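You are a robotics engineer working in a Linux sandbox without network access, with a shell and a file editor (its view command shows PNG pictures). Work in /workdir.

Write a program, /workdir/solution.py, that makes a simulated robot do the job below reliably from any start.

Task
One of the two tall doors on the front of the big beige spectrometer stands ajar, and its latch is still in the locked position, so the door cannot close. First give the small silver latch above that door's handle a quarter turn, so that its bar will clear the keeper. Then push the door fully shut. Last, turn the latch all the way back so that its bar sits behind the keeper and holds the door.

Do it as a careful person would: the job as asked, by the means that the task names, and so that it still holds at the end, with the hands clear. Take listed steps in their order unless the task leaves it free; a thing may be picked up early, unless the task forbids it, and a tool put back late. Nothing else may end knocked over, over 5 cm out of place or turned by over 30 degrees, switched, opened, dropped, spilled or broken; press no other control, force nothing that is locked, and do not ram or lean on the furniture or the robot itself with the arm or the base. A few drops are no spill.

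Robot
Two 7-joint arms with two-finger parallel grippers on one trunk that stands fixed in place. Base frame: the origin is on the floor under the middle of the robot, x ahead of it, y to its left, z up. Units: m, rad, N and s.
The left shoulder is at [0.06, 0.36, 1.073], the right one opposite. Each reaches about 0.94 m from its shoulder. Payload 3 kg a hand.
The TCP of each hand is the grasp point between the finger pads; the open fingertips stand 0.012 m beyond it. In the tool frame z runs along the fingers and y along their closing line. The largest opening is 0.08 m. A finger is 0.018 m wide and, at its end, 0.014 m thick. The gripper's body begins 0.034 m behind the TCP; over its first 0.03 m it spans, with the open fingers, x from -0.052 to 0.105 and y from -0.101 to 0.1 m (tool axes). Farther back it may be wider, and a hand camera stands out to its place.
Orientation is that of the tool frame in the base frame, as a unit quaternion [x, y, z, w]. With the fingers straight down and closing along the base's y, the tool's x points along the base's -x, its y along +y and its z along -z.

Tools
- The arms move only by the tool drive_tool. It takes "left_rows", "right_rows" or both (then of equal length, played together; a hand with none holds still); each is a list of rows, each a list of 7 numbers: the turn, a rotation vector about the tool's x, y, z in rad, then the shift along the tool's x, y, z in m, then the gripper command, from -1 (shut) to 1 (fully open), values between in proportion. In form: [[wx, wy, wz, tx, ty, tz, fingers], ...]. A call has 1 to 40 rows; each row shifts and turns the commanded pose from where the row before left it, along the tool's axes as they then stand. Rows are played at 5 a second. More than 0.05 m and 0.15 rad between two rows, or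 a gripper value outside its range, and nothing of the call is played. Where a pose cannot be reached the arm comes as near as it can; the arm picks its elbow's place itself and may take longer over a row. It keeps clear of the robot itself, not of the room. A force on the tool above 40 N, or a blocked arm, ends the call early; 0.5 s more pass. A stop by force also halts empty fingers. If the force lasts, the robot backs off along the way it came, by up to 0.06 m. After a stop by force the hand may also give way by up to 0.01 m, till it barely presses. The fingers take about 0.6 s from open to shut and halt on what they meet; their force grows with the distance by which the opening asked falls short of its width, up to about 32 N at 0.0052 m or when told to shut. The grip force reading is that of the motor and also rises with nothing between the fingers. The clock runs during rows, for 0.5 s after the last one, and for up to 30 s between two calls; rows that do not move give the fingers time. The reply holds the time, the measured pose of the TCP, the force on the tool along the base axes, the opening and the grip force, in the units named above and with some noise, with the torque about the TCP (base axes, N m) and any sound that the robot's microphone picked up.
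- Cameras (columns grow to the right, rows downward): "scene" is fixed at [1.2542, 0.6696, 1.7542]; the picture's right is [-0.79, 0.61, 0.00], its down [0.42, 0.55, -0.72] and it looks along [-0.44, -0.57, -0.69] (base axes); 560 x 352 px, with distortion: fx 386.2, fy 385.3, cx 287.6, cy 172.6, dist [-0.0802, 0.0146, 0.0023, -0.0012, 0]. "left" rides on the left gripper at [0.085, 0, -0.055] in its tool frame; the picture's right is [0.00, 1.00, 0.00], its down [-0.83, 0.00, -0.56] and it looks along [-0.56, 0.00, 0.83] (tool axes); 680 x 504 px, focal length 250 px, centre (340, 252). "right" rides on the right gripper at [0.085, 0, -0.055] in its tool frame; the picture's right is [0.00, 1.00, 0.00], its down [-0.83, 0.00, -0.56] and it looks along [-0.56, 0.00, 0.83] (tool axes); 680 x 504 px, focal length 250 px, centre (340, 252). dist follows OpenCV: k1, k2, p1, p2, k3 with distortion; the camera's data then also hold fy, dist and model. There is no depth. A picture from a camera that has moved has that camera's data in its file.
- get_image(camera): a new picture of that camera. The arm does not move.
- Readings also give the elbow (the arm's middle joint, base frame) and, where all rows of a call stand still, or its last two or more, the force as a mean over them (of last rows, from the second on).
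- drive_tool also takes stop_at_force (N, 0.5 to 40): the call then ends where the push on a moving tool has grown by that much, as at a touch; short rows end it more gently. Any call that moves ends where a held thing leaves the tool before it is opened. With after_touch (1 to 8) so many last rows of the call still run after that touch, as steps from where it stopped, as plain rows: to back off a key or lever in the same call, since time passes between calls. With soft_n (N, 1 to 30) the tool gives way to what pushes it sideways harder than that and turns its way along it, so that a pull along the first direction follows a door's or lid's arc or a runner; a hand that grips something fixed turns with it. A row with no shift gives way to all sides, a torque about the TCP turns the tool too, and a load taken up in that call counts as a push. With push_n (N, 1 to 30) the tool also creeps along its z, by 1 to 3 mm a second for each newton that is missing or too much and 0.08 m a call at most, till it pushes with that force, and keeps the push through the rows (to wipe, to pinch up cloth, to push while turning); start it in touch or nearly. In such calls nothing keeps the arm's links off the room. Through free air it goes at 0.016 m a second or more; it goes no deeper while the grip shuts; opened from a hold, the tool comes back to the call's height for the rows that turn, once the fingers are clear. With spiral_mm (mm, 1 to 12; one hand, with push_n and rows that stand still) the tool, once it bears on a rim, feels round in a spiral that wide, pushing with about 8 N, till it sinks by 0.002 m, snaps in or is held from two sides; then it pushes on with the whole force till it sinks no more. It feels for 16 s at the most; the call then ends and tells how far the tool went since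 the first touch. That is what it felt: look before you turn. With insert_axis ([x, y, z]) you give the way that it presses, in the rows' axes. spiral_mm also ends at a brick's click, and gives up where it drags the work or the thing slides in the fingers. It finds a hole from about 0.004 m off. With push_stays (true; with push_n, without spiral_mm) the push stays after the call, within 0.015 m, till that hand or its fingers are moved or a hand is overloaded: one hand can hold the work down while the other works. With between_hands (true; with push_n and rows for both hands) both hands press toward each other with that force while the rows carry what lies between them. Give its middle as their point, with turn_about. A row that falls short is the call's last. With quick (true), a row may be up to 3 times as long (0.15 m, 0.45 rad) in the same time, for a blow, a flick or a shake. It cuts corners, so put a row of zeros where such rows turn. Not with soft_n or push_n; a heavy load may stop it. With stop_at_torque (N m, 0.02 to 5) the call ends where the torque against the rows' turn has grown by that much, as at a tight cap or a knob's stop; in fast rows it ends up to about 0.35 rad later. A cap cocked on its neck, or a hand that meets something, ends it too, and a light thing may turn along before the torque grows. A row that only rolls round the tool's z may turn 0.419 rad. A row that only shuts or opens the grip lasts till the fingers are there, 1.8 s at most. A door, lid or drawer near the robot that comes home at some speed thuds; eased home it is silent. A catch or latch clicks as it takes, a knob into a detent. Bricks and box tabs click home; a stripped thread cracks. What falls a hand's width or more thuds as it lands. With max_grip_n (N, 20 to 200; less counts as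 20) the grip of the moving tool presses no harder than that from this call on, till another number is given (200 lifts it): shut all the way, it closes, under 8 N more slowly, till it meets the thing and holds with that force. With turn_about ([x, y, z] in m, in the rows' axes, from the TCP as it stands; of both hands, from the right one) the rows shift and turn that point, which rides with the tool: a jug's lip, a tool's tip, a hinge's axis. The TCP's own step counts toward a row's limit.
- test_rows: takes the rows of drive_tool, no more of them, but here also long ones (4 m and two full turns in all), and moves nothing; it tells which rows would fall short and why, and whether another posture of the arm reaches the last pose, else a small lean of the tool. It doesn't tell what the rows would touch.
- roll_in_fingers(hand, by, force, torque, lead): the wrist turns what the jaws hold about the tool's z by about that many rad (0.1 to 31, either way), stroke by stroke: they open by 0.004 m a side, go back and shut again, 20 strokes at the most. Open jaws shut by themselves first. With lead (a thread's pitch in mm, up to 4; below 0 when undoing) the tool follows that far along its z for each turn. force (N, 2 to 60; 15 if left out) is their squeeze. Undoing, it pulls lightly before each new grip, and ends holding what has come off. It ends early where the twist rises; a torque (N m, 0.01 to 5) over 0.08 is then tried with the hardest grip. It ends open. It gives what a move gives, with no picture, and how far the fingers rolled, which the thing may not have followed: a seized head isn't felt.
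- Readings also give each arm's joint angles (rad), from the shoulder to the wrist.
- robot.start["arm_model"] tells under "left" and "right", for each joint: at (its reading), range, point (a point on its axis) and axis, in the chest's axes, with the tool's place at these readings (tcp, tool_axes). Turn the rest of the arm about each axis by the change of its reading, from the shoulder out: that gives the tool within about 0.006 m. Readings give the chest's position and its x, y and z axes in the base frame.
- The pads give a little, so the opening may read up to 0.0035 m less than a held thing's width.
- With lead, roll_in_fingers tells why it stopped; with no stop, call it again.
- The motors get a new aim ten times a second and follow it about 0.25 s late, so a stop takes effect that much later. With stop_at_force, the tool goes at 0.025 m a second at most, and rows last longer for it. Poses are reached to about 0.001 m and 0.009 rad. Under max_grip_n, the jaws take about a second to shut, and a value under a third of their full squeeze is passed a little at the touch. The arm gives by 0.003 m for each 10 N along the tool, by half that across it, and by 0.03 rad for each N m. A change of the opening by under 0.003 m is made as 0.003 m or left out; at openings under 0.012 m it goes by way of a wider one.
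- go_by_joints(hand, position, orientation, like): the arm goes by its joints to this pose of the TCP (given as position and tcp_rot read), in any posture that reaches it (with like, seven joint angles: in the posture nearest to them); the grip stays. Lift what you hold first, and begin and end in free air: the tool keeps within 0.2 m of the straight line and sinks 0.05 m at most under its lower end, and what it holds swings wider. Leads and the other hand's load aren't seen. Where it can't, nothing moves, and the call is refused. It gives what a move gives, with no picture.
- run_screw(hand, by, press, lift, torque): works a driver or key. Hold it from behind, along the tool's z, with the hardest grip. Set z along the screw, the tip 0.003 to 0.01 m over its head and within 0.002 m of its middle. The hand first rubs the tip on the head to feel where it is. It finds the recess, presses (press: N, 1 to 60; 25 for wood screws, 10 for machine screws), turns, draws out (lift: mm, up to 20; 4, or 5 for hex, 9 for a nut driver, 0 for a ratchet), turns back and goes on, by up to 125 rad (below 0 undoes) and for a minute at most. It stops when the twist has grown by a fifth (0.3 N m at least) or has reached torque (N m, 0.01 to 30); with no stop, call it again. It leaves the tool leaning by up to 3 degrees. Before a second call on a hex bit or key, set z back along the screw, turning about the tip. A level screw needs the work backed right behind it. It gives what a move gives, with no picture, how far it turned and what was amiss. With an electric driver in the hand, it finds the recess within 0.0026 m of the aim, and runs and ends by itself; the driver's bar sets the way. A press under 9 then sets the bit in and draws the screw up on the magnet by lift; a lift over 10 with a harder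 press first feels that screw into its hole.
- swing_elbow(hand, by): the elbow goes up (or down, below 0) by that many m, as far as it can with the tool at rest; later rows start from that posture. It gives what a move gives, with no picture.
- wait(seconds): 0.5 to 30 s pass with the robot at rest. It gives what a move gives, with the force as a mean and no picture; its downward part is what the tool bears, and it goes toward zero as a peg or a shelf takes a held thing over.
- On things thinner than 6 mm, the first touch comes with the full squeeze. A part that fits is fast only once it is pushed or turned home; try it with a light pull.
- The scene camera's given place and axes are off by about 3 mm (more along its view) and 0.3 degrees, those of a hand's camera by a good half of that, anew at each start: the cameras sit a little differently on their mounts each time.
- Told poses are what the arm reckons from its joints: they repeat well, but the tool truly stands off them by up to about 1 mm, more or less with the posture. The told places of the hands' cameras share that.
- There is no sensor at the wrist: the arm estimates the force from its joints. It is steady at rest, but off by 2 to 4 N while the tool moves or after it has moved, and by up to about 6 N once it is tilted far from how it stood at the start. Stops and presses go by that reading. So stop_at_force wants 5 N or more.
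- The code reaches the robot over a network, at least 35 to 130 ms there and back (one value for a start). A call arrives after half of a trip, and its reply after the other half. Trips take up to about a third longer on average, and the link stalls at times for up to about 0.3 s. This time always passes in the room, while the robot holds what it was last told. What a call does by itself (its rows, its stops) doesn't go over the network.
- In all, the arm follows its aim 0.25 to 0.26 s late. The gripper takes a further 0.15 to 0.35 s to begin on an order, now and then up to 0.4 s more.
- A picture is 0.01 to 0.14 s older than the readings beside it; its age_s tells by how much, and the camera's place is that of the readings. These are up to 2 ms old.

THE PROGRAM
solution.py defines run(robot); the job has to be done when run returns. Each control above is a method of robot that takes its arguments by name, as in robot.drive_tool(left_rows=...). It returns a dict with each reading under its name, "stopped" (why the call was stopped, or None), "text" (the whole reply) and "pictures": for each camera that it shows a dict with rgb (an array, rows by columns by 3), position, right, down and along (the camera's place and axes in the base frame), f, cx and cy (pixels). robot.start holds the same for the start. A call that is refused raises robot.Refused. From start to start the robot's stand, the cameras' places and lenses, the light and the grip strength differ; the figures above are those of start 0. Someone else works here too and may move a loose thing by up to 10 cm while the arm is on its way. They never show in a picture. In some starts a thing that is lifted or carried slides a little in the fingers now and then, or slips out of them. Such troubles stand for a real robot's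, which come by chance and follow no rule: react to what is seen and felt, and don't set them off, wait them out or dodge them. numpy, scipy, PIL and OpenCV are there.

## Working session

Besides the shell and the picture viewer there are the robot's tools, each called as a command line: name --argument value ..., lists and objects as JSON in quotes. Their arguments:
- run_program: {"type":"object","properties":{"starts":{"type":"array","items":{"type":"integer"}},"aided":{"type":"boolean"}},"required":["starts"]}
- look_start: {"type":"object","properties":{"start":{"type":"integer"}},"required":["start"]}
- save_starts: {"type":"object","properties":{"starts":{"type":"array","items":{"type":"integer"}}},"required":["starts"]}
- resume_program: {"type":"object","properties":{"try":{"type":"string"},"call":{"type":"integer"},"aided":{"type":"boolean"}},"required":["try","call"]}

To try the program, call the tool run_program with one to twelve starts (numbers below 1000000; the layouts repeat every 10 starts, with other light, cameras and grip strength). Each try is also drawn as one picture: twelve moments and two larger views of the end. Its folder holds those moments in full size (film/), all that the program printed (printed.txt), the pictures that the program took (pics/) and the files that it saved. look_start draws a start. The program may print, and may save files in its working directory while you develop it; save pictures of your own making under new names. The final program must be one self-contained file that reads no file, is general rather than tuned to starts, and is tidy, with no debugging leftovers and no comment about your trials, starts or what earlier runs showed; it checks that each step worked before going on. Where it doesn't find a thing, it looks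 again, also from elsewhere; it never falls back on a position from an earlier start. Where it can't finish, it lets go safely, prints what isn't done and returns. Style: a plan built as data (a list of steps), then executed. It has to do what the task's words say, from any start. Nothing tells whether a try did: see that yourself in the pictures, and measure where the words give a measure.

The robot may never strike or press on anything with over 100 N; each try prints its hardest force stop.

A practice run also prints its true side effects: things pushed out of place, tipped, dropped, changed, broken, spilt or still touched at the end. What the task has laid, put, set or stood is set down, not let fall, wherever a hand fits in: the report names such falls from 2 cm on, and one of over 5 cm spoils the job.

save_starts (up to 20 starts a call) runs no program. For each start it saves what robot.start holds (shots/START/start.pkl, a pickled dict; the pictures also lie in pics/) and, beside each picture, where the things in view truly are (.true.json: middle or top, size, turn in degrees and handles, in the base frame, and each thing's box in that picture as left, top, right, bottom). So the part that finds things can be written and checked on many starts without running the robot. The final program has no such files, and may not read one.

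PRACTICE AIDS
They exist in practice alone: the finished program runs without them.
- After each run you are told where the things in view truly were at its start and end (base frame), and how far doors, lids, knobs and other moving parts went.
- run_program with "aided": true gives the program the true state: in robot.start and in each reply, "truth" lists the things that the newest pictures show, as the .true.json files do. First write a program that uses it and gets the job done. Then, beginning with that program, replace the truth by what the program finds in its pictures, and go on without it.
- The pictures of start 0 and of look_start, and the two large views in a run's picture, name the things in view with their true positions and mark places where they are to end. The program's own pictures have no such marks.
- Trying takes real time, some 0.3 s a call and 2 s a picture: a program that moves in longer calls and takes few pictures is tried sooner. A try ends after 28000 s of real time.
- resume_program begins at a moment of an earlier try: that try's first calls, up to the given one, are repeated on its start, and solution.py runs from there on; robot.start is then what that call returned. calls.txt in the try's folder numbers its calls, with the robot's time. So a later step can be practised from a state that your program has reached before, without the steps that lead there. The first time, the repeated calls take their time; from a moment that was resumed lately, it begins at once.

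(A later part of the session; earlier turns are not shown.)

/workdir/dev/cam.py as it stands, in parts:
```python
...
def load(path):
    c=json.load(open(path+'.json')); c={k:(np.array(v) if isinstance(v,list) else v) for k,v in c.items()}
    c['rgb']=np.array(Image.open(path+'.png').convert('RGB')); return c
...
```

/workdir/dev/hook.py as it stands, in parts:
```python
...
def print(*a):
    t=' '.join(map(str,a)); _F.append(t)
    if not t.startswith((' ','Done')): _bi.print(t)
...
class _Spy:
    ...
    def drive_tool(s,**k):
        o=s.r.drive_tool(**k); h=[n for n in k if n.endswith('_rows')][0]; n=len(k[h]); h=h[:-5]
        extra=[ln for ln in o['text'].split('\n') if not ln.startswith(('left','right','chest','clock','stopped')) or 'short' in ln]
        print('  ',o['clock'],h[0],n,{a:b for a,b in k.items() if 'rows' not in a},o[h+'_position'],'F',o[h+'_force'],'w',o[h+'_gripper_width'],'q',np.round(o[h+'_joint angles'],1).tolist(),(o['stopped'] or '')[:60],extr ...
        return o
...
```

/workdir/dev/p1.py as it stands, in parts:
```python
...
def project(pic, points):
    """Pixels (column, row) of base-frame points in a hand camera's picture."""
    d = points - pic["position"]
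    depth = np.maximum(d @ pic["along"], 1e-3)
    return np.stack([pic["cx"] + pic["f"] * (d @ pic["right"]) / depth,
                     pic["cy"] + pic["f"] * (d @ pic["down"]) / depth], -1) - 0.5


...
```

```bash
cd /workdir; cat dev/p2.py; cat dev/p3.py; cat dev/hook.py
```

```text
# ---------------------------------------------------------------------------------- finding the latch

Sighting = namedtuple("Sighting", "pic pixel wing")


def circle(radius, out, count):
    angles = np.linspace(0, 2 * np.pi, count, endpoint=False)
    return np.stack([radius * np.cos(angles), np.full(count, out), radius * np.sin(angles)], 1)


def outline_mask(grid, corners):
    """Soft mask of the convex outline of some pixels."""
    hull = cv2.convexHull(corners.astype(np.float32))[:, 0]
    run = np.roll(hull, -1, 0) - hull
    normals = run[:, ::-1] * [1, -1] / (np.linalg.norm(run, axis=1, keepdims=True) + 1e-9)
    return expit(-(grid @ normals.T - np.sum(normals * hull, 1)).max(1) / 0.55)


def spot_latch(pic, guess, axes, slack):
    log = np.log(blurred(pic, 0.7) + 4)
    warmth = (log[..., 0] + log[..., 1]) / 2 - log[..., 2]
    paint = np.median(sample(warmth, project(pic, guess + circle(0.04, 0, 60) @ axes)))
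    metal = np.clip((paint - warmth) / 0.12, -0.3, 1)
    offsets = np.mgrid[-0.024:0.025:0.003, -slack:slack:0.004, -0.006:0.007:0.003].reshape(3, -1).T
    places = guess + offsets @ axes
    inner = np.concatenate([circle(r, 0.005, 8) for r in (0.004, 0.008)]) @ axes
    outer = circle(0.026, 0.005, 24) @ axes
    contrast = (sample(metal, project(pic, places[:, None] + inner)).mean(1)
                - np.abs(sample(metal, project(pic, places[:, None] + outer))).mean(1))
    centre = places[contrast.argmax()]
    return Sighting(pic, project(pic, centre), 0.0)


# ---------------------------------------------------------------------------------- the hands

FINGER_TIP, FULL_OPENING = 0.012, 0.08
ROWS_PER_CALL = 40


class Hand:
    """One arm. A pose is the TCP's position and the tool's rotation matrix, in the base frame."""

    def __init__(self, robot, side):
        self.robot, self.side, self.reading = robot, side, robot.start
        self.opening = FULL_OPENING
        self.shoulder = np.add(robot.start["chest position"], robot.start["arm_model"][side]["point"][0])
        self.rest_rotation = self.pose()[1]

    def pose(self):
        return (np.array(self.reading[self.side + "_position"]),
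                Rotation.from_quat(self.reading[self.side + "_tcp_rot"]).as_matrix())

    def row(self, spin=(0, 0, 0), shift=(0, 0, 0)):
        return [float(value) for value in (*spin, *shift, 2 * self.opening / FULL_OPENING - 1)]

    def rows(self, poses, stride, swing):
        """Rows that lead straight from pose to pose, each at most stride m and swing rad long."""
        rows, (position, rotation) = [], self.pose()
        for goal, goal_rotation in poses:
            spin, shift = Rotation.from_matrix(rotation.T @ goal_rotation).as_rotvec(), goal - position
            count = int(max(np.linalg.norm(shift) / stride, np.linalg.norm(spin) / swing)) + 1
            rows += [self.row(spin / count, (rotation @ turn(spin, i / count)).T @ shift / count) for i in range(count)]
            position, rotation = goal, goal_rotation
        return rows

    def reaches(self, poses):
        reply = self.robot.test_rows(**{self.side + "_rows": self.rows(poses, np.inf, np.inf)})
        return "fall short" not in reply["text"]

    def drive(self, rows, **options):
        """Plays the rows; gives the reason if they were stopped."""
        for i in range(0, len(rows), ROWS_PER_CALL):
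            self.reading = self.robot.drive_tool(**{self.side + "_rows": rows[i:i + ROWS_PER_CALL]}, **options)
            if self.reading["stopped"]:
                return self.reading["stopped"]
        return None

    def move(self, poses, stride=0.025, **options):
        """Goes through the poses in free air and makes sure that it has come to the last."""
        stopped = self.drive(self.rows(poses, stride, 0.12), **options)
        (position, rotation), (goal, goal_rotation) = self.pose(), poses[-1]
        astray = Rotation.from_matrix(rotation.T @ goal_rotation).magnitude()
        if stopped or np.linalg.norm(goal - position) > 0.008 or astray > 0.05:
            raise Trouble(f"the {self.side} hand did not get where it should ({stopped or 'it fell short'})")

    def roll(self, angle, step, torque):
        """Rolls on the spot, at most till this torque works against it."""
        count = int(abs(angle) / step) + 1
        return self.drive([self.row(spin=(0, 0, angle / count))] * count, stop_at_torque=torque)

    def back_off(self, distance):
        count = int(distance / 0.01) + 1
        self.drive([self.row(shift=(0, 0, -distance / count))] * count)

    def set_fingers(self, opening):
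        """Gives the opening that the fingers have come to."""
        self.opening = opening
        self.drive([self.row()], max_grip_n=20)
        return self.reading[self.side + "_gripper_width"]

    def picture(self):
        return self.robot.get_image(camera=self.side)["pictures"][self.side]


# ---------------------------------------------------------------------------------- the job

FAR, NEAR, HOVER, GRIP = 0.14, 0.07, 0.03, 0.0185  # the TCP's distance from the door (m)
ROOMY = 0.2  # the TCP keeps this far from the doors on its longer ways
WING_OPENING, PUSH_OPENING = 0.032, 0.05
REACH_MARGIN = 0.008
WING_TOLERANCE, SHUT_TOLERANCE = 6 * DEG, 0.012

# How a hand stands to the latch: the way (1 or -1) that it rolls from camera-up to take the wing
# when that lies level, and how far its wrist swings from the door's normal toward its shoulder.
Stance = namedtuple("Stance", "way lean")


class Job:
    def __init__(self, robot):
        self.robot = robot
        self.hands = [Hand(robot, "left"), Hand(robot, "right")]
        self.hand = None  # the hand that is at the door
        self.stance = None
        self.cabinet = None
        self.latch = None  # the middle of the latch's rosette, on the door's face
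        self.wing = LOCKED
        self.pressed_home = False

    # ---- poses at the latch

    def latch_pose(self, hand, stance, distance, wing=None, ajar=None):
        """The pose with the fingers on both sides of a wing at that angle (None: with the camera
        up), for the door at that angle (None: as it stands)."""
        swing = turn(UP, 0 if ajar is None else self.cabinet[3] - ajar)
        hinge = np.array([*self.cabinet[:2], 0])
        along, out, _ = face_axes(self.cabinet, True) @ swing.T
        wing_middle = hinge + swing @ (self.latch - hinge) + FINGER_TIP * out
        back = np.cos(stance.lean) * out + np.sin(stance.lean) * np.sign((hand.shoulder - wing_middle) @ along) * along
        roll = 0 if wing is None else (1 + stance.way) * 90 * DEG - wing
        rotation = np.column_stack([UP, np.cross(UP, back), -back]) @ turn(UP, roll)
        return wing_middle + (distance - FINGER_TIP) * back, rotation

    def poses(self, spots, hand=None, stance=None):
        return [self.latch_pose(hand or self.hand, stance or self.stance, *spot) for spot in spots]

    def view_spots(self):
        """Views from several sides, with the camera rolled, so that its mounting error shows."""
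        spots = [(FAR,), (NEAR,), (NEAR, UNLOCKED)]
        return spots + [(NEAR, self.wing)] * int(abs(self.wing - UNLOCKED) > WING_TOLERANCE)

    def turn_spots(self, goal):
        beyond = goal + np.sign(goal - self.wing) * WING_TOLERANCE
        return [(GRIP, self.wing), (GRIP, (self.wing + goal) / 2), (GRIP, beyond), (NEAR, goal)]

    def push_spots(self, ajar):
        """The fingertips follow the door's arc, above and below the wing."""
        count = int(abs(self.cabinet[3] - ajar) / (2 * DEG)) + 2
        return [(HOVER, UNLOCKED)] + [(FINGER_TIP, UNLOCKED, a) for a in np.linspace(self.cabinet[3], ajar, min(count, 20))]

    def clear_of_doors(self, position):
        for on_door in (False, True):
            lack = ROOMY - to_face(self.cabinet, position, on_door)[1]
            position = position + max(lack, 0) * face_axes(self.cabinet, on_door)[1]
        return position

    def way_in(self, hand, stance):
        """Poses that bring a hand from where it is to the first view."""
        position, rotation = hand.pose()
        if hand is not self.hand:
            poses = [(self.clear_of_doors(position), rotation)]
        else:
            poses = self.poses([(NEAR, UNLOCKED)]) if rotation[2, 0] < -0.5 else []
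        return poses + self.poses([(FAR,)], hand, stance)

    # ---- choosing a hand

    def find_stance(self, hand, spots):
        """The straightest stance in which the hand reaches the views and these spots with some to spare."""
        for lean in np.array([0, 3, 5, 7, 10, 13, 16]) * DEG:
            for way in (-1, 1):
                stance = Stance(way, lean)
                poses = self.poses(self.view_spots()[1:] + spots, hand, stance)
                stretched = [(p + REACH_MARGIN * (p - hand.shoulder) / np.linalg.norm(p - hand.shoulder), r) for p, r in poses]
                if hand.reaches(self.way_in(hand, stance) + stretched):
                    return stance
        return None

    def come_to_latch(self, spots):
        """Brings a hand that can go through these spots before the latch, and measures the latch."""
        in_front = sorted(self.hands, key=lambda h: (h is not self.hand, -to_face(self.cabinet, h.shoulder, True)[1]))
        for hand in in_front:
            stance = self.find_stance(hand, spots)
            if stance:
                poses = self.way_in(hand, stance)
                self.hand, self.stance = hand, stance
                hand.opening = FULL_OPENING
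                hand.move(poses)
                return self.measure_latch()
            if hand is self.hand:
                self.park()
        raise Trouble("neither hand reaches")

    def park(self):
        """Takes the hand from the door to a place before its shoulder, out of the other's way."""
        hand = self.hand
        place = self.clear_of_doors(hand.shoulder + [0.4, np.copysign(0.1, hand.shoulder[1]), 0.08])
        poses = self.way_in(hand, self.stance) + self.poses([(ROOMY,)]) + [(place, hand.rest_rotation)]
        self.hand = None
        hand.move(poses)

    # ---- looking

    def sight_latch(self, slack):
        """Finds the latch in a new picture; failing that, from farther back."""
        start = self.hand.pose()
        for retreat in (0, 0.04, 0.08):
            if retreat:
                self.hand.move([(start[0] - retreat * start[1][:, 2], start[1])])
            sighting = spot_latch(self.hand.picture(), self.latch, face_axes(self.cabinet, True), slack + retreat / 2)
            if sighting:
                return sighting
        raise Trouble("the latch is not to be seen")

    def measure_latch(self):
        sightings = []
        for number in range(4):
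            spots = self.view_spots()
            if number >= len(spots):
                break
            if number:
                self.hand.move(self.poses([spots[number]]))
            sightings.append(self.sight_latch(0.015 if number else 0.06))
            self.latch, self.wing = place_latch(sightings, self.latch)
            along, out, _ = to_face(self.cabinet, self.latch, False)
            self.cabinet[3] = np.arctan2(out, along)

    # ---- steps and their checks

    def survey(self):
        pics = [with_colours(pic, name != "scene") for name, pic in self.robot.start["pictures"].items()]
        self.cabinet = find_cabinet(pics)
        if self.cabinet is None:
            raise Trouble("the spectrometer is not to be seen")
        self.latch = to_base(self.cabinet, (LATCH_ALONG, 0, LATCH_UP), True)

    def door_found(self):
        return self.cabinet is not None

    def turn_latch(self, goal):
        self.come_to_latch(self.turn_spots(goal))
        hand = self.hand
        if abs(goal - self.wing) < WING_TOLERANCE / 2:
            return
        hand.opening = WING_OPENING
        hand.move(self.poses([(HOVER, self.wing)]), stride=0.01)
        hand.move(self.poses([(GRIP, self.wing)]), stride=0.002, stop_at_force=8)
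        width = hand.set_fingers(0)
        if abs(width - WING_THICK) > 0.003:
            raise Trouble(f"the fingers closed to {width * 1000:.1f} mm, so they do not hold the wing")
        angle = self.wing - goal
        if not hand.roll(angle - np.sign(angle) * 4 * DEG, 5 * DEG, torque=0.6):
            hand.roll(np.sign(angle) * 10 * DEG, DEG, torque=0.25)
        self.let_go()

    def latch_stands_at(self, goal):
        self.wing = self.sight_latch(0.015).wing
        return abs(self.wing - goal) < WING_TOLERANCE

    def push_door(self):
        """Pushes the door home. A hand that cannot follow it all the way leaves the rest to the other."""
        home = -1.5 * DEG
        self.pressed_home = False
        if not self.find_stance(self.hand, self.push_spots(home)):
            for ajar in np.arange(5 * DEG, self.cabinet[3] - 2 * DEG, 2 * DEG):
                if self.hand.reaches(self.poses(self.push_spots(ajar - 2 * DEG))):
                    self.push_to(ajar)
                    self.hand.back_off(NEAR - FINGER_TIP)
                    break
        self.come_to_latch(self.push_spots(home))
        self.push_to(min(3 * DEG, self.cabinet[3]))
        rows = self.hand.rows(self.poses([(FINGER_TIP, UNLOCKED, home)]), 0.0015, 0.1)
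        self.pressed_home = bool(self.hand.drive(rows, stop_at_force=8))
        self.note_door_at_fingertips()
        self.hand.back_off(NEAR - FINGER_TIP)

    def push_to(self, ajar):
        hover, *arc = self.poses(self.push_spots(ajar))
        self.hand.opening = PUSH_OPENING
        self.hand.move([hover], stride=0.01)
        stopped = self.hand.drive(self.hand.rows(arc, 0.005, 0.1), stop_at_force=10)
        self.note_door_at_fingertips()
        return stopped

    def note_door_at_fingertips(self):
        position, rotation = self.hand.pose()
        along, out, _ = to_face(self.cabinet, position + FINGER_TIP * rotation[:, 2], False)
        ajar, hinge = np.arctan2(out, along), np.array([*self.cabinet[:2], 0])
        self.latch = hinge + turn(UP, self.cabinet[3] - ajar) @ (self.latch - hinge)
        self.cabinet[3] = ajar

    def door_is_shut(self):
        self.latch, self.wing = place_latch([self.sight_latch(0.03)], self.latch)
        return self.pressed_home and abs(to_face(self.cabinet, self.latch, False)[1]) < SHUT_TOLERANCE

    def let_go(self):
        """Opens the fingers and, if they are near the door, draws them back."""
        if self.hand:
            self.hand.set_fingers(max(self.hand.opening, WING_OPENING))
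            distance = to_face(self.cabinet, self.hand.pose()[0], True)[1]
            if distance < NEAR:
                self.hand.back_off(NEAR - distance)

    def withdraw(self):
        self.hand.back_off(ROOMY - NEAR)

    def hand_is_clear(self):
        return to_face(self.cabinet, self.hand.pose()[0], True)[1] > FAR


Step = namedtuple("Step", "name action check arguments", defaults=[()])
PLAN = [
    Step("find the door that stands ajar", Job.survey, Job.door_found),
    Step("give the latch a quarter turn", Job.turn_latch, Job.latch_stands_at, (UNLOCKED,)),
    Step("push the door shut", Job.push_door, Job.door_is_shut),
    Step("turn the latch back", Job.turn_latch, Job.latch_stands_at, (LOCKED,)),
    Step("take the hand away", Job.withdraw, Job.hand_is_clear),
]
ATTEMPTS = 3


def carry_out(job, step):
    for _ in range(ATTEMPTS):
        try:
            step.action(job, *step.arguments)
            if step.check(job, *step.arguments):
                return True
            print(f"{step.name}: the check did not pass")
        except (Trouble, job.robot.Refused) as trouble:
            print(f"{step.name}: {trouble}")
        job.let_go()
    return False


def run(robot):
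    job = Job(robot)
    for number, step in enumerate(PLAN):
        if not carry_out(job, step):
            print("Not done: " + "; ".join(rest.name for rest in PLAN[number:]))
            return
        print("Done: " + step.name)


# ======================= development logging
import pickle as _pk, builtins as _bi
_F=[]
def print(*a):
    t=' '.join(map(str,a)); _F.append(t)
    if not t.startswith((' ','Done')): _bi.print(t)
_LOG=[]; _STATE={'truth':{}}
def _tr(o):
    for t in o.get('truth',[]) or []: _STATE['truth'][t['name']]=t
    T=_STATE['truth']
    return T.get('spectrometer service door latch'),T.get('spectrometer service door')
class _Spy:
    def __init__(s,r): s.r=r; s.start=r.start; s.Refused=r.Refused; _tr(r.start)
    def test_rows(s,**k):
        o=s.r.test_rows(**k); print('   test',list(k)[0][:5],o['text'][:130]); return o
    def get_image(s,**k):
        o=s.r.get_image(**k); l,d=_tr(o)
        if l: print('   image',k['camera'],'latch',l['now'],'door',d['now'],l['pivot'])
        return o
    def drive_tool(s,**k):
        o=s.r.drive_tool(**k); h=[n for n in k if n.endswith('_rows')][0]; n=len(k[h]); h=h[:-5]
        extra=[ln for ln in o['text'].split('\n') if not ln.startswith(('left','right','chest','clock','stopped')) or 'short' in ln]
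        print('  ',o['clock'],h[0],n,{a:b for a,b in k.items() if 'rows' not in a},o[h+'_position'],'F',o[h+'_force'],'w',o[h+'_gripper_width'],'q',np.round(o[h+'_joint angles'],1).tolist(),(o['stopped'] or '')[:60],extra or '')
        return o
_spot,_run=spot_latch,run
def spot_latch(pic,guess,axes,slack):
    r=_spot(pic,guess,axes,slack); l,d=_tr({})
    _LOG.append(dict(pic=pic,guess=guess,axes=axes,slack=slack,latch=l,door=d))
    print('   spot',None if r is None else (np.round(r.pixel,1),round(r.wing/DEG,1)))
    return r
if STUB:
    def place_latch(sightings,guess):
        l,d=_tr({}); return np.array(l['pivot']),l['now']*DEG
    def _ls(self,goal):
        self.sight_latch(0.015); self.wing=_tr({})[0]['now']*DEG; return abs(self.wing-goal)<WING_TOLERANCE
    PLAN=[s._replace(check=_ls) if s.check is Job.latch_stands_at else s for s in PLAN]
else:
    _place=place_latch
    def place_latch(sightings,*a):
        r=_place(sightings,*a); l,d=_tr({})
        if l:
            n=np.array(l['axis']); e=r[0]-l['pivot']
            print('   place',len(sightings),'err along/out/up',np.round(1000*np.array([e@np.cross(UP,n),e@n,e[2]]),1),'wing',round(r[1]/DEG-l['now'],1))
        return r
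def run(robot):
    try: _run(_Spy(robot))
    finally: _pk.dump(_LOG,open('views.pkl','wb')); open('log.txt','w').write('\n'.join(_F)+'\n')
```

```bash
cd /workdir; grep -v '^   test' runs/009_start1/log.txt | cut -c1-260; echo; ls runs/009_start1
```

```text
Done: find the door that stands ajar
   6.3 l 21 {} [0.7021, 0.2229, 0.9649] F [3.5, -2.0, -6.6] w 0.08 q [-0.1, 0.5, 0.1, 2.0, 1.8, 1.4, 0.6]  
   image left latch 0.0 door 25.0 [0.749, 0.092, 0.965]
   spot (array([342.6, 201.9]), 0.0)
   7.6 l 3 {} [0.725, 0.1571, 0.9653] F [6.1, -1.7, -9.3] w 0.08 q [-0.1, 0.6, 0.1, 1.9, 1.9, 1.3, 0.6]  
   image left latch 0.0 door 25.0 [0.749, 0.092, 0.965]
   spot (array([339.7, 251. ]), 0.0)
   11.0 l 14 {} [0.7252, 0.1573, 0.9648] F [3.9, -1.6, -7.2] w 0.08 q [0.0, 0.6, 0.0, 1.9, 1.9, 1.3, -1.0]  
   image left latch 0.0 door 25.0 [0.749, 0.092, 0.965]
   spot (array([340.3, 251.6]), 0.0)
   14.5 l 14 {} [0.7247, 0.1578, 0.9646] F [4.2, -1.7, -7.2] w 0.08 q [0.1, 0.6, -0.0, 1.9, 1.9, 1.3, -2.5]  
   image left latch 0.0 door 25.0 [0.749, 0.092, 0.965]
   spot (array([339.6, 252.4]), 0.0)
   16.2 l 5 {} [0.7381, 0.1201, 0.9651] F [4.3, -0.6, -7.8] w 0.0323 q [0.1, 0.6, -0.0, 1.8, 1.9, 1.3, -2.5]  
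   17.9 l 6 {'stop_at_force': 8} [0.7428, 0.1097, 0.9655] F [4.3, -2.0, -8.7] w 0.0323 q [0.1, 0.6, -0.0, 1.8, 2.0, 1.3, -2.5]  
   20.1 l 1 {'max_grip_n': 20} [0.7432, 0.1101, 0.9656] F [5.9, -1.1, -8.6] w 0.005 q [0.1, 0.6, -0.0, 1.8, 2.0, 1.3, -2.5]  
   24.3 l 18 {'stop_at_torque': 0.6} [0.7438, 0.1104, 0.9651] F [5.8, -1.5, -6.7] w 0.005 q [0.1, 0.6, 0.1, 1.8, 1.9, 1.2, -1.0]  
   26.2 l 11 {'stop_at_torque': 0.25} [0.7438, 0.1099, 0.9651] F [4.6, -1.4, -6.8] w 0.005 q [0.1, 0.6, 0.1, 1.8, 1.9, 1.2, -0.9] stopped in row 7 (left hand): the torque grew by the amount  
   27.4 l 1 {'max_grip_n': 20} [0.7438, 0.1099, 0.9652] F [3.7, -0.9, -6.8] w 0.032 q [0.1, 0.6, 0.1, 1.8, 1.9, 1.2, -0.9]  
   29.1 l 6 {} [0.7255, 0.1584, 0.9659] F [5.1, -0.3, -5.9] w 0.032 q [-0.0, 0.6, 0.1, 1.9, 1.9, 1.3, -0.9]  
   image left latch 90.0 door 25.0 [0.749, 0.092, 0.965]
   spot (array([340.9, 249.5]), 0.0)
Done: give the latch a quarter turn
   32.9 l 14 {} [0.7009, 0.2238, 0.9641] F [3.7, -1.9, -6.4] w 0.08 q [-0.2, 0.5, 0.1, 2.0, 1.8, 1.4, 0.6]  
   image left latch 90.0 door 25.0 [0.749, 0.092, 0.965]
   spot (array([343.9, 203.4]), 0.0)
   34.1 l 3 {} [0.7236, 0.1576, 0.9661] F [3.7, -1.6, -6.6] w 0.08 q [-0.1, 0.6, 0.2, 1.9, 1.8, 1.3, 0.6]  
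   image left latch 90.0 door 25.0 [0.749, 0.092, 0.965]
   spot (array([342.7, 254.9]), 0.0)
   37.7 l 14 {} [0.7246, 0.1576, 0.9639] F [4.7, -0.8, -7.1] w 0.08 q [-0.0, 0.6, 0.1, 1.9, 1.9, 1.3, -1.0]  
   image left latch 90.0 door 25.0 [0.749, 0.092, 0.965]
   spot (array([340.2, 256.8]), 0.0)
   39.4 l 5 {} [0.739, 0.1203, 0.9655] F [4.2, -2.5, -6.9] w 0.05 q [0.0, 0.6, 0.1, 1.8, 1.9, 1.2, -0.9]  
   48.1 l 40 {'stop_at_force': 10} [0.8155, -0.0297, 0.965] F [3.7, -0.9, -7.8] w 0.05 q [0.3, 0.9, 0.2, 1.4, 2.4, 0.8, -1.1]  
   50.3 l 8 {'stop_at_force': 10} [0.8371, -0.0558, 0.9654] F [4.9, -0.7, -6.0] w 0.05 q [0.3, 1.0, 0.2, 1.2, 2.4, 0.6, -1.1]  
   54.8 l 26 {'stop_at_force': 8} [0.8553, -0.0749, 0.9651] F [6.0, -1.7, -7.2] w 0.0499 q [0.4, 1.1, 0.2, 1.0, 2.5, 0.5, -1.1] stopped in row 20 (left hand): the force on the tool passed  ['heard: click', 'stops so far: 1, the hardest at 40 N']
   56.5 l 6 {} [0.8139, -0.0335, 0.9653] F [5.0, -1.3, -6.4] w 0.05 q [0.3, 0.9, 0.2, 1.4, 2.6, 0.7, -1.3]  ['stops so far: 1, the hardest at 40 N']
   image left latch 90.0 door -0.0 [0.863, -0.085, 0.965]
   spot (array([337. , 247.4]), 0.0)
Done: push the door shut
   60.1 l 14 {} [0.7638, 0.0135, 0.9647] F [4.3, -0.6, -6.9] w 0.08 q [-0.1, 0.8, 0.6, 1.7, 2.5, 0.7, 0.1]  ['stops so far: 1, the hardest at 40 N']
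   image left latch 90.0 door -0.0 [0.863, -0.085, 0.965]
   spot (array([340.3, 203.7]), 0.0)
   61.3 l 3 {} [0.8133, -0.035, 0.965] F [3.3, -1.8, -7.2] w 0.08 q [0.1, 0.9, 0.5, 1.3, 2.5, 0.6, 0.1]  ['stops so far: 1, the hardest at 40 N']
   image left latch 90.0 door -0.0 [0.863, -0.085, 0.965]
   spot (array([335.9, 249.8]), 0.0)
   64.8 l 14 {} [0.8134, -0.0357, 0.9649] F [5.5, -0.7, -6.8] w 0.08 q [-0.2, 1.2, 1.0, 1.3, 2.3, 0.4, 1.4]  ['stops so far: 1, the hardest at 40 N']
   image left latch 90.0 door -0.0 [0.863, -0.085, 0.965]
   spot (array([339. , 252.6]), 0.0)
   66.8 l 4 {} [0.8414, -0.0645, 0.9656] F [5.2, -2.7, -8.8] w 0.0499 q [-0.0, 1.3, 0.9, 1.0, 2.2, 0.3, 1.6]  ['stops so far: 1, the hardest at 40 N']
   68.5 l 6 {'stop_at_force': 8} [0.8503, -0.0718, 0.9651] F [4.8, -2.4, -8.1] w 0.0319 q [0.0, 1.3, 0.9, 0.9, 2.1, 0.3, 1.6]  ['stops so far: 1, the hardest at 40 N']
   70.5 l 1 {'max_grip_n': 20} [0.8503, -0.0718, 0.9649] F [4.7, -2.5, -8.0] w 0.005 q [0.0, 1.3, 0.9, 0.9, 2.1, 0.3, 1.6]  ['stops so far: 1, the hardest at 40 N']
   74.7 l 18 {'stop_at_torque': 0.6} [0.8505, -0.0716, 0.9646] F [4.6, -0.8, -7.4] w 0.005 q [0.2, 1.2, 0.6, 1.0, 2.3, 0.4, 0.3]  ['stops so far: 1, the hardest at 40 N']
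   76.6 l 11 {'stop_at_torque': 0.25} [0.8505, -0.0716, 0.9647] F [5.1, -1.8, -9.5] w 0.005 q [0.2, 1.1, 0.6, 1.0, 2.3, 0.4, 0.2] stopped in row 7 (left hand): the torque grew by the amount  ['stops so far: 1, the hardest at 40 N']
   77.8 l 1 {'max_grip_n': 20} [0.8504, -0.0717, 0.9647] F [4.5, -1.9, -9.8] w 0.032 q [0.2, 1.1, 0.6, 1.0, 2.3, 0.4, 0.2]  ['stops so far: 1, the hardest at 40 N']
   79.6 l 6 {} [0.8128, -0.0355, 0.9652] F [3.6, -1.8, -7.2] w 0.032 q [0.0, 1.0, 0.6, 1.3, 2.5, 0.6, 0.1]  ['stops so far: 1, the hardest at 40 N']
   image left latch 0.0 door 0.0 [0.863, -0.085, 0.965]
   spot (array([341. , 250.3]), 0.0)
Done: turn the latch back
   83.1 l 14 {} [0.7204, 0.0555, 0.9645] F [5.0, -2.7, -6.8] w 0.032 q [-0.3, 0.7, 0.7, 1.9, 2.5, 0.8, 0.0]  ['stops so far: 1, the hardest at 40 N']
Done: take the hand away

calls.txt
film
film.png
log.txt
pics
printed.txt
solution.py
views.pkl
```

```bash
cd /workdir; grep -v '^   test' runs/009_start2/log.txt | cut -c1-260 | head -40
```

```text
Done: find the door that stands ajar
   6.5 l 21 {} [0.7348, 0.1926, 0.9656] F [2.3, 2.1, 1.6] w 0.08 q [-0.1, 0.6, 0.1, 1.8, 1.8, 1.3, 0.6]  
   image left latch 0.0 door 25.0 [0.785, 0.057, 0.965]
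   spot (array([339.8, 201.5]), 0.0)
   7.9 l 3 {} [0.7608, 0.1218, 0.9648] F [2.2, 2.4, 1.7] w 0.08 q [-0.0, 0.7, 0.2, 1.7, 1.9, 1.2, 0.7]  
   image left latch 0.0 door 25.0 [0.785, 0.057, 0.965]
   spot (array([337.9, 253.8]), 0.0)
   11.5 l 14 {} [0.7607, 0.1226, 0.965] F [1.4, 1.9, 0.4] w 0.08 q [0.1, 0.7, 0.1, 1.7, 1.9, 1.2, -0.9]  
   image left latch 0.0 door 25.0 [0.785, 0.057, 0.965]
   spot (array([340. , 257.3]), 0.0)
   15.1 l 14 {} [0.7604, 0.1223, 0.9647] F [2.8, 2.9, -0.3] w 0.08 q [0.1, 0.7, -0.0, 1.7, 1.9, 1.3, -2.5]  
   image left latch 0.0 door 25.0 [0.785, 0.057, 0.965]
   spot (array([343.9, 252.7]), 0.0)
   16.7 l 4 {} [0.7745, 0.0864, 0.9649] F [2.3, 2.0, 0.9] w 0.0323 q [0.2, 0.7, -0.0, 1.6, 2.0, 1.2, -2.4]  
   18.7 l 7 {'stop_at_force': 8} [0.7783, 0.0735, 0.965] F [3.3, 0.7, 2.0] w 0.0323 q [0.2, 0.7, -0.0, 1.6, 2.0, 1.2, -2.4]  
   20.4 l 1 {'max_grip_n': 20} [0.7798, 0.0745, 0.9655] F [7.9, 1.4, 0.8] w 0.0218 q [0.2, 0.8, -0.0, 1.6, 2.0, 1.2, -2.4]  
give the latch a quarter turn: the fingers closed to 21.8 mm, so they do not hold the wing
   22.0 l 1 {'max_grip_n': 20} [0.7799, 0.0744, 0.9655] F [3.7, 0.0, 0.8] w 0.0317 q [0.2, 0.8, -0.0, 1.6, 2.0, 1.2, -2.4]  
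   23.9 l 6 {} [0.7604, 0.1227, 0.9652] F [2.6, 1.2, 2.2] w 0.0317 q [0.1, 0.7, -0.0, 1.7, 1.9, 1.3, -2.5]  
   30.4 l 28 {} [0.7356, 0.188, 0.9662] F [0.8, 1.1, 0.2] w 0.0794 q [-0.1, 0.6, 0.1, 1.8, 1.8, 1.3, 0.6]  
   image left latch 0.0 door 25.0 [0.785, 0.057, 0.965]
   spot (array([338.7, 204.9]), 0.0)
   31.8 l 3 {} [0.7607, 0.1235, 0.9646] F [1.3, 1.5, 0.7] w 0.0794 q [-0.0, 0.7, 0.2, 1.7, 1.8, 1.2, 0.6]  
   image left latch 0.0 door 25.0 [0.785, 0.057, 0.965]
   spot (array([339.4, 252.4]), 0.0)
   35.5 l 14 {} [0.7616, 0.1219, 0.9643] F [2.0, 1.5, 0.9] w 0.0794 q [0.0, 0.7, 0.1, 1.7, 1.9, 1.2, -0.9]  
   image left latch 0.0 door 25.0 [0.785, 0.057, 0.965]
   spot (array([344.4, 256.7]), 0.0)
   39.1 l 14 {} [0.7607, 0.1222, 0.9656] F [2.1, 1.5, 0.6] w 0.0794 q [0.1, 0.7, -0.0, 1.7, 1.9, 1.3, -2.5]  
   image left latch 0.0 door 25.0 [0.785, 0.057, 0.965]
   spot (array([344.3, 251.3]), 0.0)
   40.7 l 4 {} [0.774, 0.0857, 0.9653] F [2.3, 3.0, 3.2] w 0.0544 q [0.2, 0.7, -0.0, 1.6, 2.0, 1.2, -2.4]  
   43.2 l 7 {'stop_at_force': 8} [0.7784, 0.0748, 0.9651] F [2.3, 1.2, 0.6] w 0.0314 q [0.2, 0.7, 0.0, 1.6, 2.0, 1.2, -2.4]  
   45.9 l 1 {'max_grip_n': 20} [0.7795, 0.0751, 0.9649] F [4.6, 1.4, 1.1] w 0.0051 q [0.2, 0.8, 0.0, 1.6, 2.0, 1.2, -2.4]  
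   50.1 l 18 {'stop_at_torque': 0.6} [0.78, 0.0753, 0.9644] F [6.0, 3.5, 1.5] w 0.0051 q [0.1, 0.8, 0.1, 1.6, 1.9, 1.2, -0.9]  
   52.0 l 11 {'stop_at_torque': 0.25} [0.7801, 0.0758, 0.9645] F [3.6, 1.2, 2.0] w 0.0051 q [0.1, 0.8, 0.1, 1.6, 1.9, 1.2, -0.9] stopped in row 6 (left hand): the torque grew by the amount  
   53.2 l 1 {'max_grip_n': 20} [0.7801, 0.0758, 0.9644] F [2.5, 0.9, 1.5] w 0.032 q [0.1, 0.8, 0.1, 1.6, 1.9, 1.2, -0.9]  
   55.1 l 6 {} [0.762, 0.1234, 0.9648] F [2.3, 0.0, 0.2] w 0.032 q [0.0, 0.7, 0.1, 1.7, 1.9, 1.2, -0.9]  
   image left latch 90.0 door 25.1 [0.784, 0.058, 0.965]
   spot (array([339.9, 255.5]), 0.0)
```

```bash
cd /workdir; cut -c1-400 runs/009_start1/calls.txt | grep -v test_rows | sed -n 14,34p; for s in 2 4 6 10 15; do echo == $s; grep -E "click|force on|push on|thud" runs/009_start$s/log.txt | cut -c1-260; done
```

```text
16 27.4 s drive_tool
17 29.1 s drive_tool
18 29.2 s get_image
23 32.9 s drive_tool
24 32.9 s get_image
25 34.1 s drive_tool
26 34.2 s get_image
27 37.7 s drive_tool
28 37.8 s get_image
29 39.4 s drive_tool
30 48.1 s drive_tool
31 50.3 s drive_tool
32 54.8 s drive_tool
33 56.5 s drive_tool
34 56.6 s get_image
36 60.1 s drive_tool
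37 60.1 s get_image
38 61.3 s drive_tool
39 61.4 s get_image
40 64.8 s drive_tool
41 64.8 s get_image
== 2
   101.6 r 26 {'stop_at_force': 8} [0.8895, -0.1105, 0.9647] F [0.9, 0.0, 1.0] w 0.0499 q [0.6, 1.2, -0.2, 0.8, -1.6, 1.2, -2.6] stopped in row 19 (right hand): the force on the tool change ['heard: click']
== 4
   56.5 l 27 {'stop_at_force': 8} [0.8536, -0.0761, 0.9651] F [-3.2, 2.2, 0.2] w 0.0497 q [0.4, 1.1, 0.1, 1.0, 2.5, 0.5, -1.1] stopped in row 20 (left hand): the force on the tool changed ['heard: click']
== 6
   78.3 r 26 {'stop_at_force': 8} [0.9243, -0.1452, 0.965] F [-1.2, 4.0, -1.1] w 0.05 q [0.5, 1.2, -0.2, 0.8, -1.7, 1.0, -2.6] stopped in row 20 (right hand): the force on the tool change ['heard: click']
== 10
   76.0 r 26 {'stop_at_force': 8} [0.9239, -0.1457, 0.9653] F [0.2, 1.7, 1.8] w 0.0499 q [0.4, 1.2, -0.1, 0.8, -1.8, 1.0, -2.6] stopped in row 19 (right hand): the force on the tool change ['heard: click']
== 15
   55.6 l 26 {'stop_at_force': 8} [0.6579, 0.5003, 0.9652] F [-2.7, 2.1, 0.1] w 0.0496 q [-0.3, 0.3, -0.0, 2.4, 2.8, 1.1, 1.7] stopped in row 22 (left hand): the force on the tool changed ['heard: click']
```

```bash
cd /workdir; cp solution.py dev/solution_devbuild.py; cat > solution.py <<'E'
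import numpy as np
def run(robot):
    print(robot.start['left_position'])
    for i in range(40):
        o=robot.drive_tool(left_rows=[[0,0,0,0,0,0.001,0.25]]*(20 if i==0 else 1)+[[0,0,0,0,0,0,0.25]]*2)
        p=np.array(o['left_position']); n=np.array([-1,1,0])/2**.5
        F=np.array(o['left_force'])
        print(i,round(1000*(p-[0.863,-0.085,0.965])@n,1),round(F@n,1),F,o['stopped'],[l for l in o['text'].split('\n') if 'heard' in l])
        if F@n>22 or o['stopped']: break
    print(o['text'])
E
```

```text
(no output)
```

resume_program --try "009_start1" --call 31

```text
start 1: the program ran to its end; ended at 63 s after 8 calls; force stops 1, the hardest at 40 N; side effects: none; picture: runs/010_start1/film.png
truly, at the start (base frame, m): spectrometer service door latch middle [0.752, 0.084, 0.971], turned to 0.0 degrees (shut 0.0, open 90.0); spectrometer service door middle [0.923, 0.145, 0.538], turned to 25.0 degrees (shut 0.0, open 80.0); spectrometer mains door latch middle [0.735, -0.226, 0.971], turned to 0.0 degrees (shut 0.0, open 90.0)
truly, at the end (base frame, m): spectrometer service door latch middle [0.874, -0.087, 0.965], turned to 90.0 degrees (shut 0.0, open 90.0); spectrometer service door middle [0.998, 0.036, 0.538], turned to -0.0 degrees (shut 0.0, open 80.0); spectrometer mains door latch middle [0.735, -0.226, 0.971], turned to 0.0 degrees (shut 0.0, open 90.0); spare fittings case right clip middle [0.979, -0.131, 1.321], turned to -0.0 degrees (shut 0.0, open 80.0); spare fittings case middle [1.058, -0.141, 1.312], turned -135.0 degrees; spare fittings case left clip middle [1.047, -0.063, 1.321], turned to -0.0 degrees (shut 0.0, open 80.0); red tool case left clip middle [0.908, -0.22, 1.34], turned to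 -0.0 degrees (shut 0.0, open 80.0); spare fittings case lid middle [1.059, -0.143, 1.329], turned to -0.0 degrees (shut 0.0, open 115.0); tubing case right clip middle [1.107, 0.007, 1.328], turned to -0.0 degrees (shut 0.0, open 80.0)
truly, parts that move: spectrometer service door latch turns from 0 (shut) to 90 (open) degrees: 0 at the start, 0 to 90 on the way, 90 at the end; spectrometer service door turns from 0 (shut) to 80 (open) degrees: 25 at the start, 0 to 25 on the way, -0 at the end; spectrometer mains door latch turns from 0 (shut) to 90 (open) degrees: 0 at the start, 0 to 0 on the way, 0 at the end; spare fittings case right clip turns from 0 (shut) to 80 (open) degrees: -0 at the start, -0 to -0 on the way, -0 at the end; spare fittings case left clip turns from 0 (shut) to 80 (open) degrees: -0 at the start, -0 to -0 on the way, -0 at the end; red tool case left clip turns from 0 (shut) to 80 (open) degrees: -0 at the start, -0 to -0 on the way, -0 at the end; spare fittings case lid turns from 0 (shut) to 115 (open) degrees: -0 at the start, -0 to -0 on the way, -0 at the end; tubing case right clip turns from 0 (shut) to 80 (open) degrees: -0 at the start, -0 to -0 on the way, -0 at the end
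[0.837, -0.0558, 0.9654]
0 19.7 -4.8 [ 4.9 -1.9 -7.7] None ['heard: click']
1 18.8 -3.9 [ 3.8 -1.7 -6.6] None []
2 17.7 -3.9 [ 3.5 -2.  -7.6] None []
3 16.6 -3.0 [ 2.3 -1.9 -6.9] None []
4 15.8 -3.5 [ 3.  -2.  -6.4] None []
5 14.4 -3.8 [ 3.4 -2.  -6.5] None []
6 13.5 -3.3 [ 3.  -1.7 -7.2] None []
7 13.3 -4.1 [ 5.  -0.8 -7.4] stopped in row 2 (left hand): the force on the tool passed its limit at 40 N (the readings are from after the stop); the commanded pose is now the measured one []
clock: 63.4
left_position: [0.8545, -0.0747, 0.9649]
left_tcp_rot: [-0.251, 0.661, -0.66, 0.254]
left_force: [5.0, -0.8, -7.4]
left_torque: [-0.58, -0.43, -0.57]
left_gripper_width: 0.05
left_grip_force: 0.1
left_joint angles: [0.387, 1.091, 0.148, 0.97, 2.381, 0.569, -1.038]
left_elbow: [0.3502, 0.2291, 1.147]
right_position: [0.4595, -0.1558, 1.1762]
right_tcp_rot: [0.0, 1.0, 0.0, 0.0]
right_force: [-1.2, -0.1, 0.0]
right_torque: [-0.2, -0.2, 0.01]
right_gripper_width: 0.08
right_grip_force: 0.2
right_joint angles: [0.29, -0.358, 0.157, 2.173, 0.056, 1.323, 0.424]
right_elbow: [0.0231, -0.3581, 1.398]
left joints allow a turn about the tool's z of: [2.967, -3.316]
chest position: [0.0001, 0.0, 1.0731]
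chest axes: [[1.0, 0.0, 0.0], [0.0, 1.0, 0.0], [0.0, 0.0, 1.0]]
stops so far: 1, the hardest at 40 N
stopped in row 2 (left hand): the force on the tool passed its limit at 40 N (the readings are from after the stop); the commanded pose is now the measured one
```

```bash
cd /workdir; cat > solution.py <<'E'
import numpy as np
def run(robot):
    print(robot.start['left_position'])
    n=np.array([-1,1,0])/2**.5
    def show(i,o):
        p=np.array(o['left_position']); F=np.array(o['left_force'])
        print(i,round(1000*(p-[0.863,-0.085,0.965])@n,1),round(F@n,1),F,(o['stopped'] or '')[:100],[l for l in o['text'].split('\n') if 'heard' in l])
        return F@n
    o=robot.drive_tool(left_rows=[[0,0,0,0,0,0.001,0.25]]*25+[[0,0,0,0,0,0,0.25]]*2); show('a',o)
    for i in range(30):
        o=robot.drive_tool(left_rows=[[0,0,0,0,0,0.00025,0.25]]+[[0,0,0,0,0,0,0.25]]*2)
        if show(i,o)>15 or o['stopped']: break
    for step in (0.0005,0.001,0.0015,0.0003):
        o=robot.drive_tool(left_rows=[[0,0,0,0,0,-0.004,0.25]]+[[0,0,0,0,0,0,0.25]]*2); show('back',o)
        o=robot.drive_tool(left_rows=[[0,0,0,0,0,step,0.25]]*30,stop_at_force=6); show(step,o)
E
```

```text
(no output)
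```

resume_program --try "009_start1" --call 31

```text
start 1: the program ran to its end; ended at 106 s after 39 calls; force stops 0; side effects: none; picture: runs/011_start1/film.png
truly, at the start (base frame, m): spectrometer service door latch middle [0.752, 0.084, 0.971], turned to 0.0 degrees (shut 0.0, open 90.0); spectrometer service door middle [0.923, 0.145, 0.538], turned to 25.0 degrees (shut 0.0, open 80.0); spectrometer mains door latch middle [0.735, -0.226, 0.971], turned to 0.0 degrees (shut 0.0, open 90.0)
truly, at the end (base frame, m): spectrometer service door latch middle [0.874, -0.087, 0.965], turned to 90.0 degrees (shut 0.0, open 90.0); spectrometer service door middle [0.998, 0.036, 0.538], turned to -0.0 degrees (shut 0.0, open 80.0); spectrometer mains door latch middle [0.735, -0.226, 0.971], turned to 0.0 degrees (shut 0.0, open 90.0); spare fittings case right clip middle [0.979, -0.131, 1.321], turned to -0.0 degrees (shut 0.0, open 80.0); spare fittings case middle [1.058, -0.141, 1.312], turned -135.0 degrees; spare fittings case left clip middle [1.047, -0.063, 1.321], turned to -0.0 degrees (shut 0.0, open 80.0); red tool case left clip middle [0.908, -0.22, 1.34], turned to -0.0 degrees (shut 0.0, open 80.0); spare fittings case lid middle [1.059, -0.143, 1.329], turned to -0.0 degrees (shut 0.0, open 115.0); tubing case right clip middle [1.107, 0.007, 1.328], turned to -0.0 degrees (shut 0.0, open 80.0)
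truly, parts that move: spectrometer service door latch turns from 0 (shut) to 90 (open) degrees: 0 at the start, 0 to 90 on the way, 90 at the end; spectrometer service door turns from 0 (shut) to 80 (open) degrees: 25 at the start, 0 to 25 on the way, -0 at the end; spectrometer mains door latch turns from 0 (shut) to 90 (open) degrees: 0 at the start, 0 to 0 on the way, 0 at the end; spare fittings case right clip turns from 0 (shut) to 80 (open) degrees: -0 at the start, -0 to -0 on the way, -0 at the end; spare fittings case left clip turns from 0 (shut) to 80 (open) degrees: -0 at the start, -0 to -0 on the way, -0 at the end; red tool case left clip turns from 0 (shut) to 80 (open) degrees: -0 at the start, -0 to -0 on the way, -0 at the end; spare fittings case lid turns from 0 (shut) to 115 (open) degrees: -0 at the start, -0 to -0 on the way, -0 at the end; tubing case right clip turns from 0 (shut) to 80 (open) degrees: -0 at the start, -0 to -0 on the way, -0 at the end
[0.837, -0.0558, 0.9654]
a 14.3 -5.9 [ 5.8 -2.5 -6.9]  ['heard: click']
0 14.3 -5.9 [ 5.8 -2.5 -6.9]  []
1 14.3 -5.9 [ 5.8 -2.5 -7. ]  []
2 14.3 -5.9 [ 5.8 -2.5 -6.9]  []
3 13.6 -5.3 [ 4.9 -2.6 -7.2]  []
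4 13.6 -5.4 [ 4.9 -2.7 -7.2]  []
5 13.6 -5.4 [ 4.9 -2.7 -7.2]  []
6 13.6 -5.4 [ 4.9 -2.7 -7.2]  []
7 13.6 -5.4 [ 4.9 -2.7 -7.1]  []
8 13.4 -2.2 [ 2.4 -0.7 -6.5]  []
9 13.4 -2.3 [ 2.4 -0.8 -6.5]  []
10 13.4 -2.1 [ 2.3 -0.7 -6.5]  []
11 13.4 -0.5 [ 1.5  0.8 -6.3]  []
12 13.4 -0.4 [ 1.5  0.9 -6.3]  []
13 13.4 -0.6 [ 1.6  0.8 -6.2]  []
14 13.4 -0.6 [ 1.6  0.8 -6.2]  []
15 13.4 3.3 [-2.2  2.4 -5.7]  []
16 13.4 3.3 [-2.2  2.4 -5.7]  []
17 13.4 3.3 [-2.2  2.4 -5.7]  []
18 13.4 3.2 [-2.1  2.4 -5.7]  []
19 13.4 3.1 [-2.1  2.3 -5.8]  []
20 13.4 7.1 [-6.   4.  -5.3]  []
21 13.4 7.1 [-6.   4.  -5.2]  []
22 13.4 7.1 [-6.   4.  -5.3]  []
23 13.4 7.7 [-5.6  5.3 -5.1]  []
24 13.4 7.7 [-5.6  5.3 -5.2]  []
25 13.4 7.7 [-5.6  5.3 -5.2]  []
26 13.4 10.9 [-8.9  6.5 -4.6]  []
27 13.4 11.0 [-9.   6.5 -4.5]  []
28 13.4 11.0 [-9.   6.6 -4.6]  []
29 13.4 10.9 [-8.9  6.5 -4.5]  []
back 13.4 -1.3 [ 2.   0.2 -6.1]  []
0.0005 13.4 -4.9 [ 4.7 -2.3 -6.7] stopped in row 4 (left hand): the force on the tool changed by as much as was asked; the commanded p []
back 16.6 -4.4 [ 4.5 -1.7 -8.6]  []
0.001 13.4 -5.9 [ 5.5 -2.8 -7.1] stopped in row 7 (left hand): the force on the tool changed by as much as was asked; the commanded p []
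back 17.3 -4.2 [ 3.8 -2.1 -8.1]  []
0.0015 13.1 -4.1 [ 4.6 -1.2 -8. ] stopped in row 5 (left hand): the force on the tool changed by as much as was asked; the commanded p []
back 17.1 -3.4 [ 3.8 -1.  -8.6]  []
0.0003 13.0 -2.6 [ 4.   0.3 -9.4] stopped in row 20 (left hand): the force on the tool changed by as much as was asked; the commanded  []
```

```bash
cd /workdir; cat > dev/views.py <<'E'
import pickle,glob,numpy as np
def all_views():
    V=[]
    for f in sorted(glob.glob('/workdir/runs/*/views.pkl')):
        for i,v in enumerate(pickle.load(open(f,'rb'))):
            if v.get('latch'): v['name']=f.split('/')[-2]+'_%d'%i; v['run']=f.split('/')[-2]; V.append(v)
    return V
E
cat > dev/v1.py <<'E'
import sys; sys.path.insert(0,'dev')
from views import *
exec(open('dev/p1.py').read())
from PIL import Image,ImageDraw
V=all_views(); print(len(V), V[0]['latch'], V[0]['pic'].keys())
runs=sorted({v['run'] for v in V})
W=72;S=3
im=Image.new('RGB',(W*S*7,W*S*len(runs)))
for r,run in enumerate(runs):
    vs=[v for v in V if v['run']==run]
    pick=[0,1,2,3,4,len(vs)-2,len(vs)-1]
    for c,k in enumerate(pick):
        v=vs[k]; p=project(v['pic'],np.array(v['latch']['pivot'])); x,y=np.round(p).astype(int)
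        t=Image.fromarray(v['pic']['rgb']).crop((x-W//2,y-W//2,x+W//2,y+W//2)).resize((W*S,W*S),Image.BICUBIC)
        im.paste(t,(c*W*S,r*W*S))
im.save('m.png'); print(runs)
E
python3 dev/v1.py
```

```text
108 {'name': 'spectrometer service door latch', 'centre': [0.823, 0.013, 0.971], 'handles': [[0.816, 0.032, 0.965]], 'moves': 'turns', 'axis': [-0.34, 0.94, 0.0], 'pivot': [0.82, 0.022, 0.965], 'now': 0.0, 'shut_open': [0.0, 90.0]} dict_keys(['position', 'right', 'down', 'along', 'f', 'cx', 'cy', 'age_s', 'rgb'])
['008_start0', '008_start5', '009_start1', '009_start10', '009_start15', '009_start2', '009_start4', '009_start6']
```

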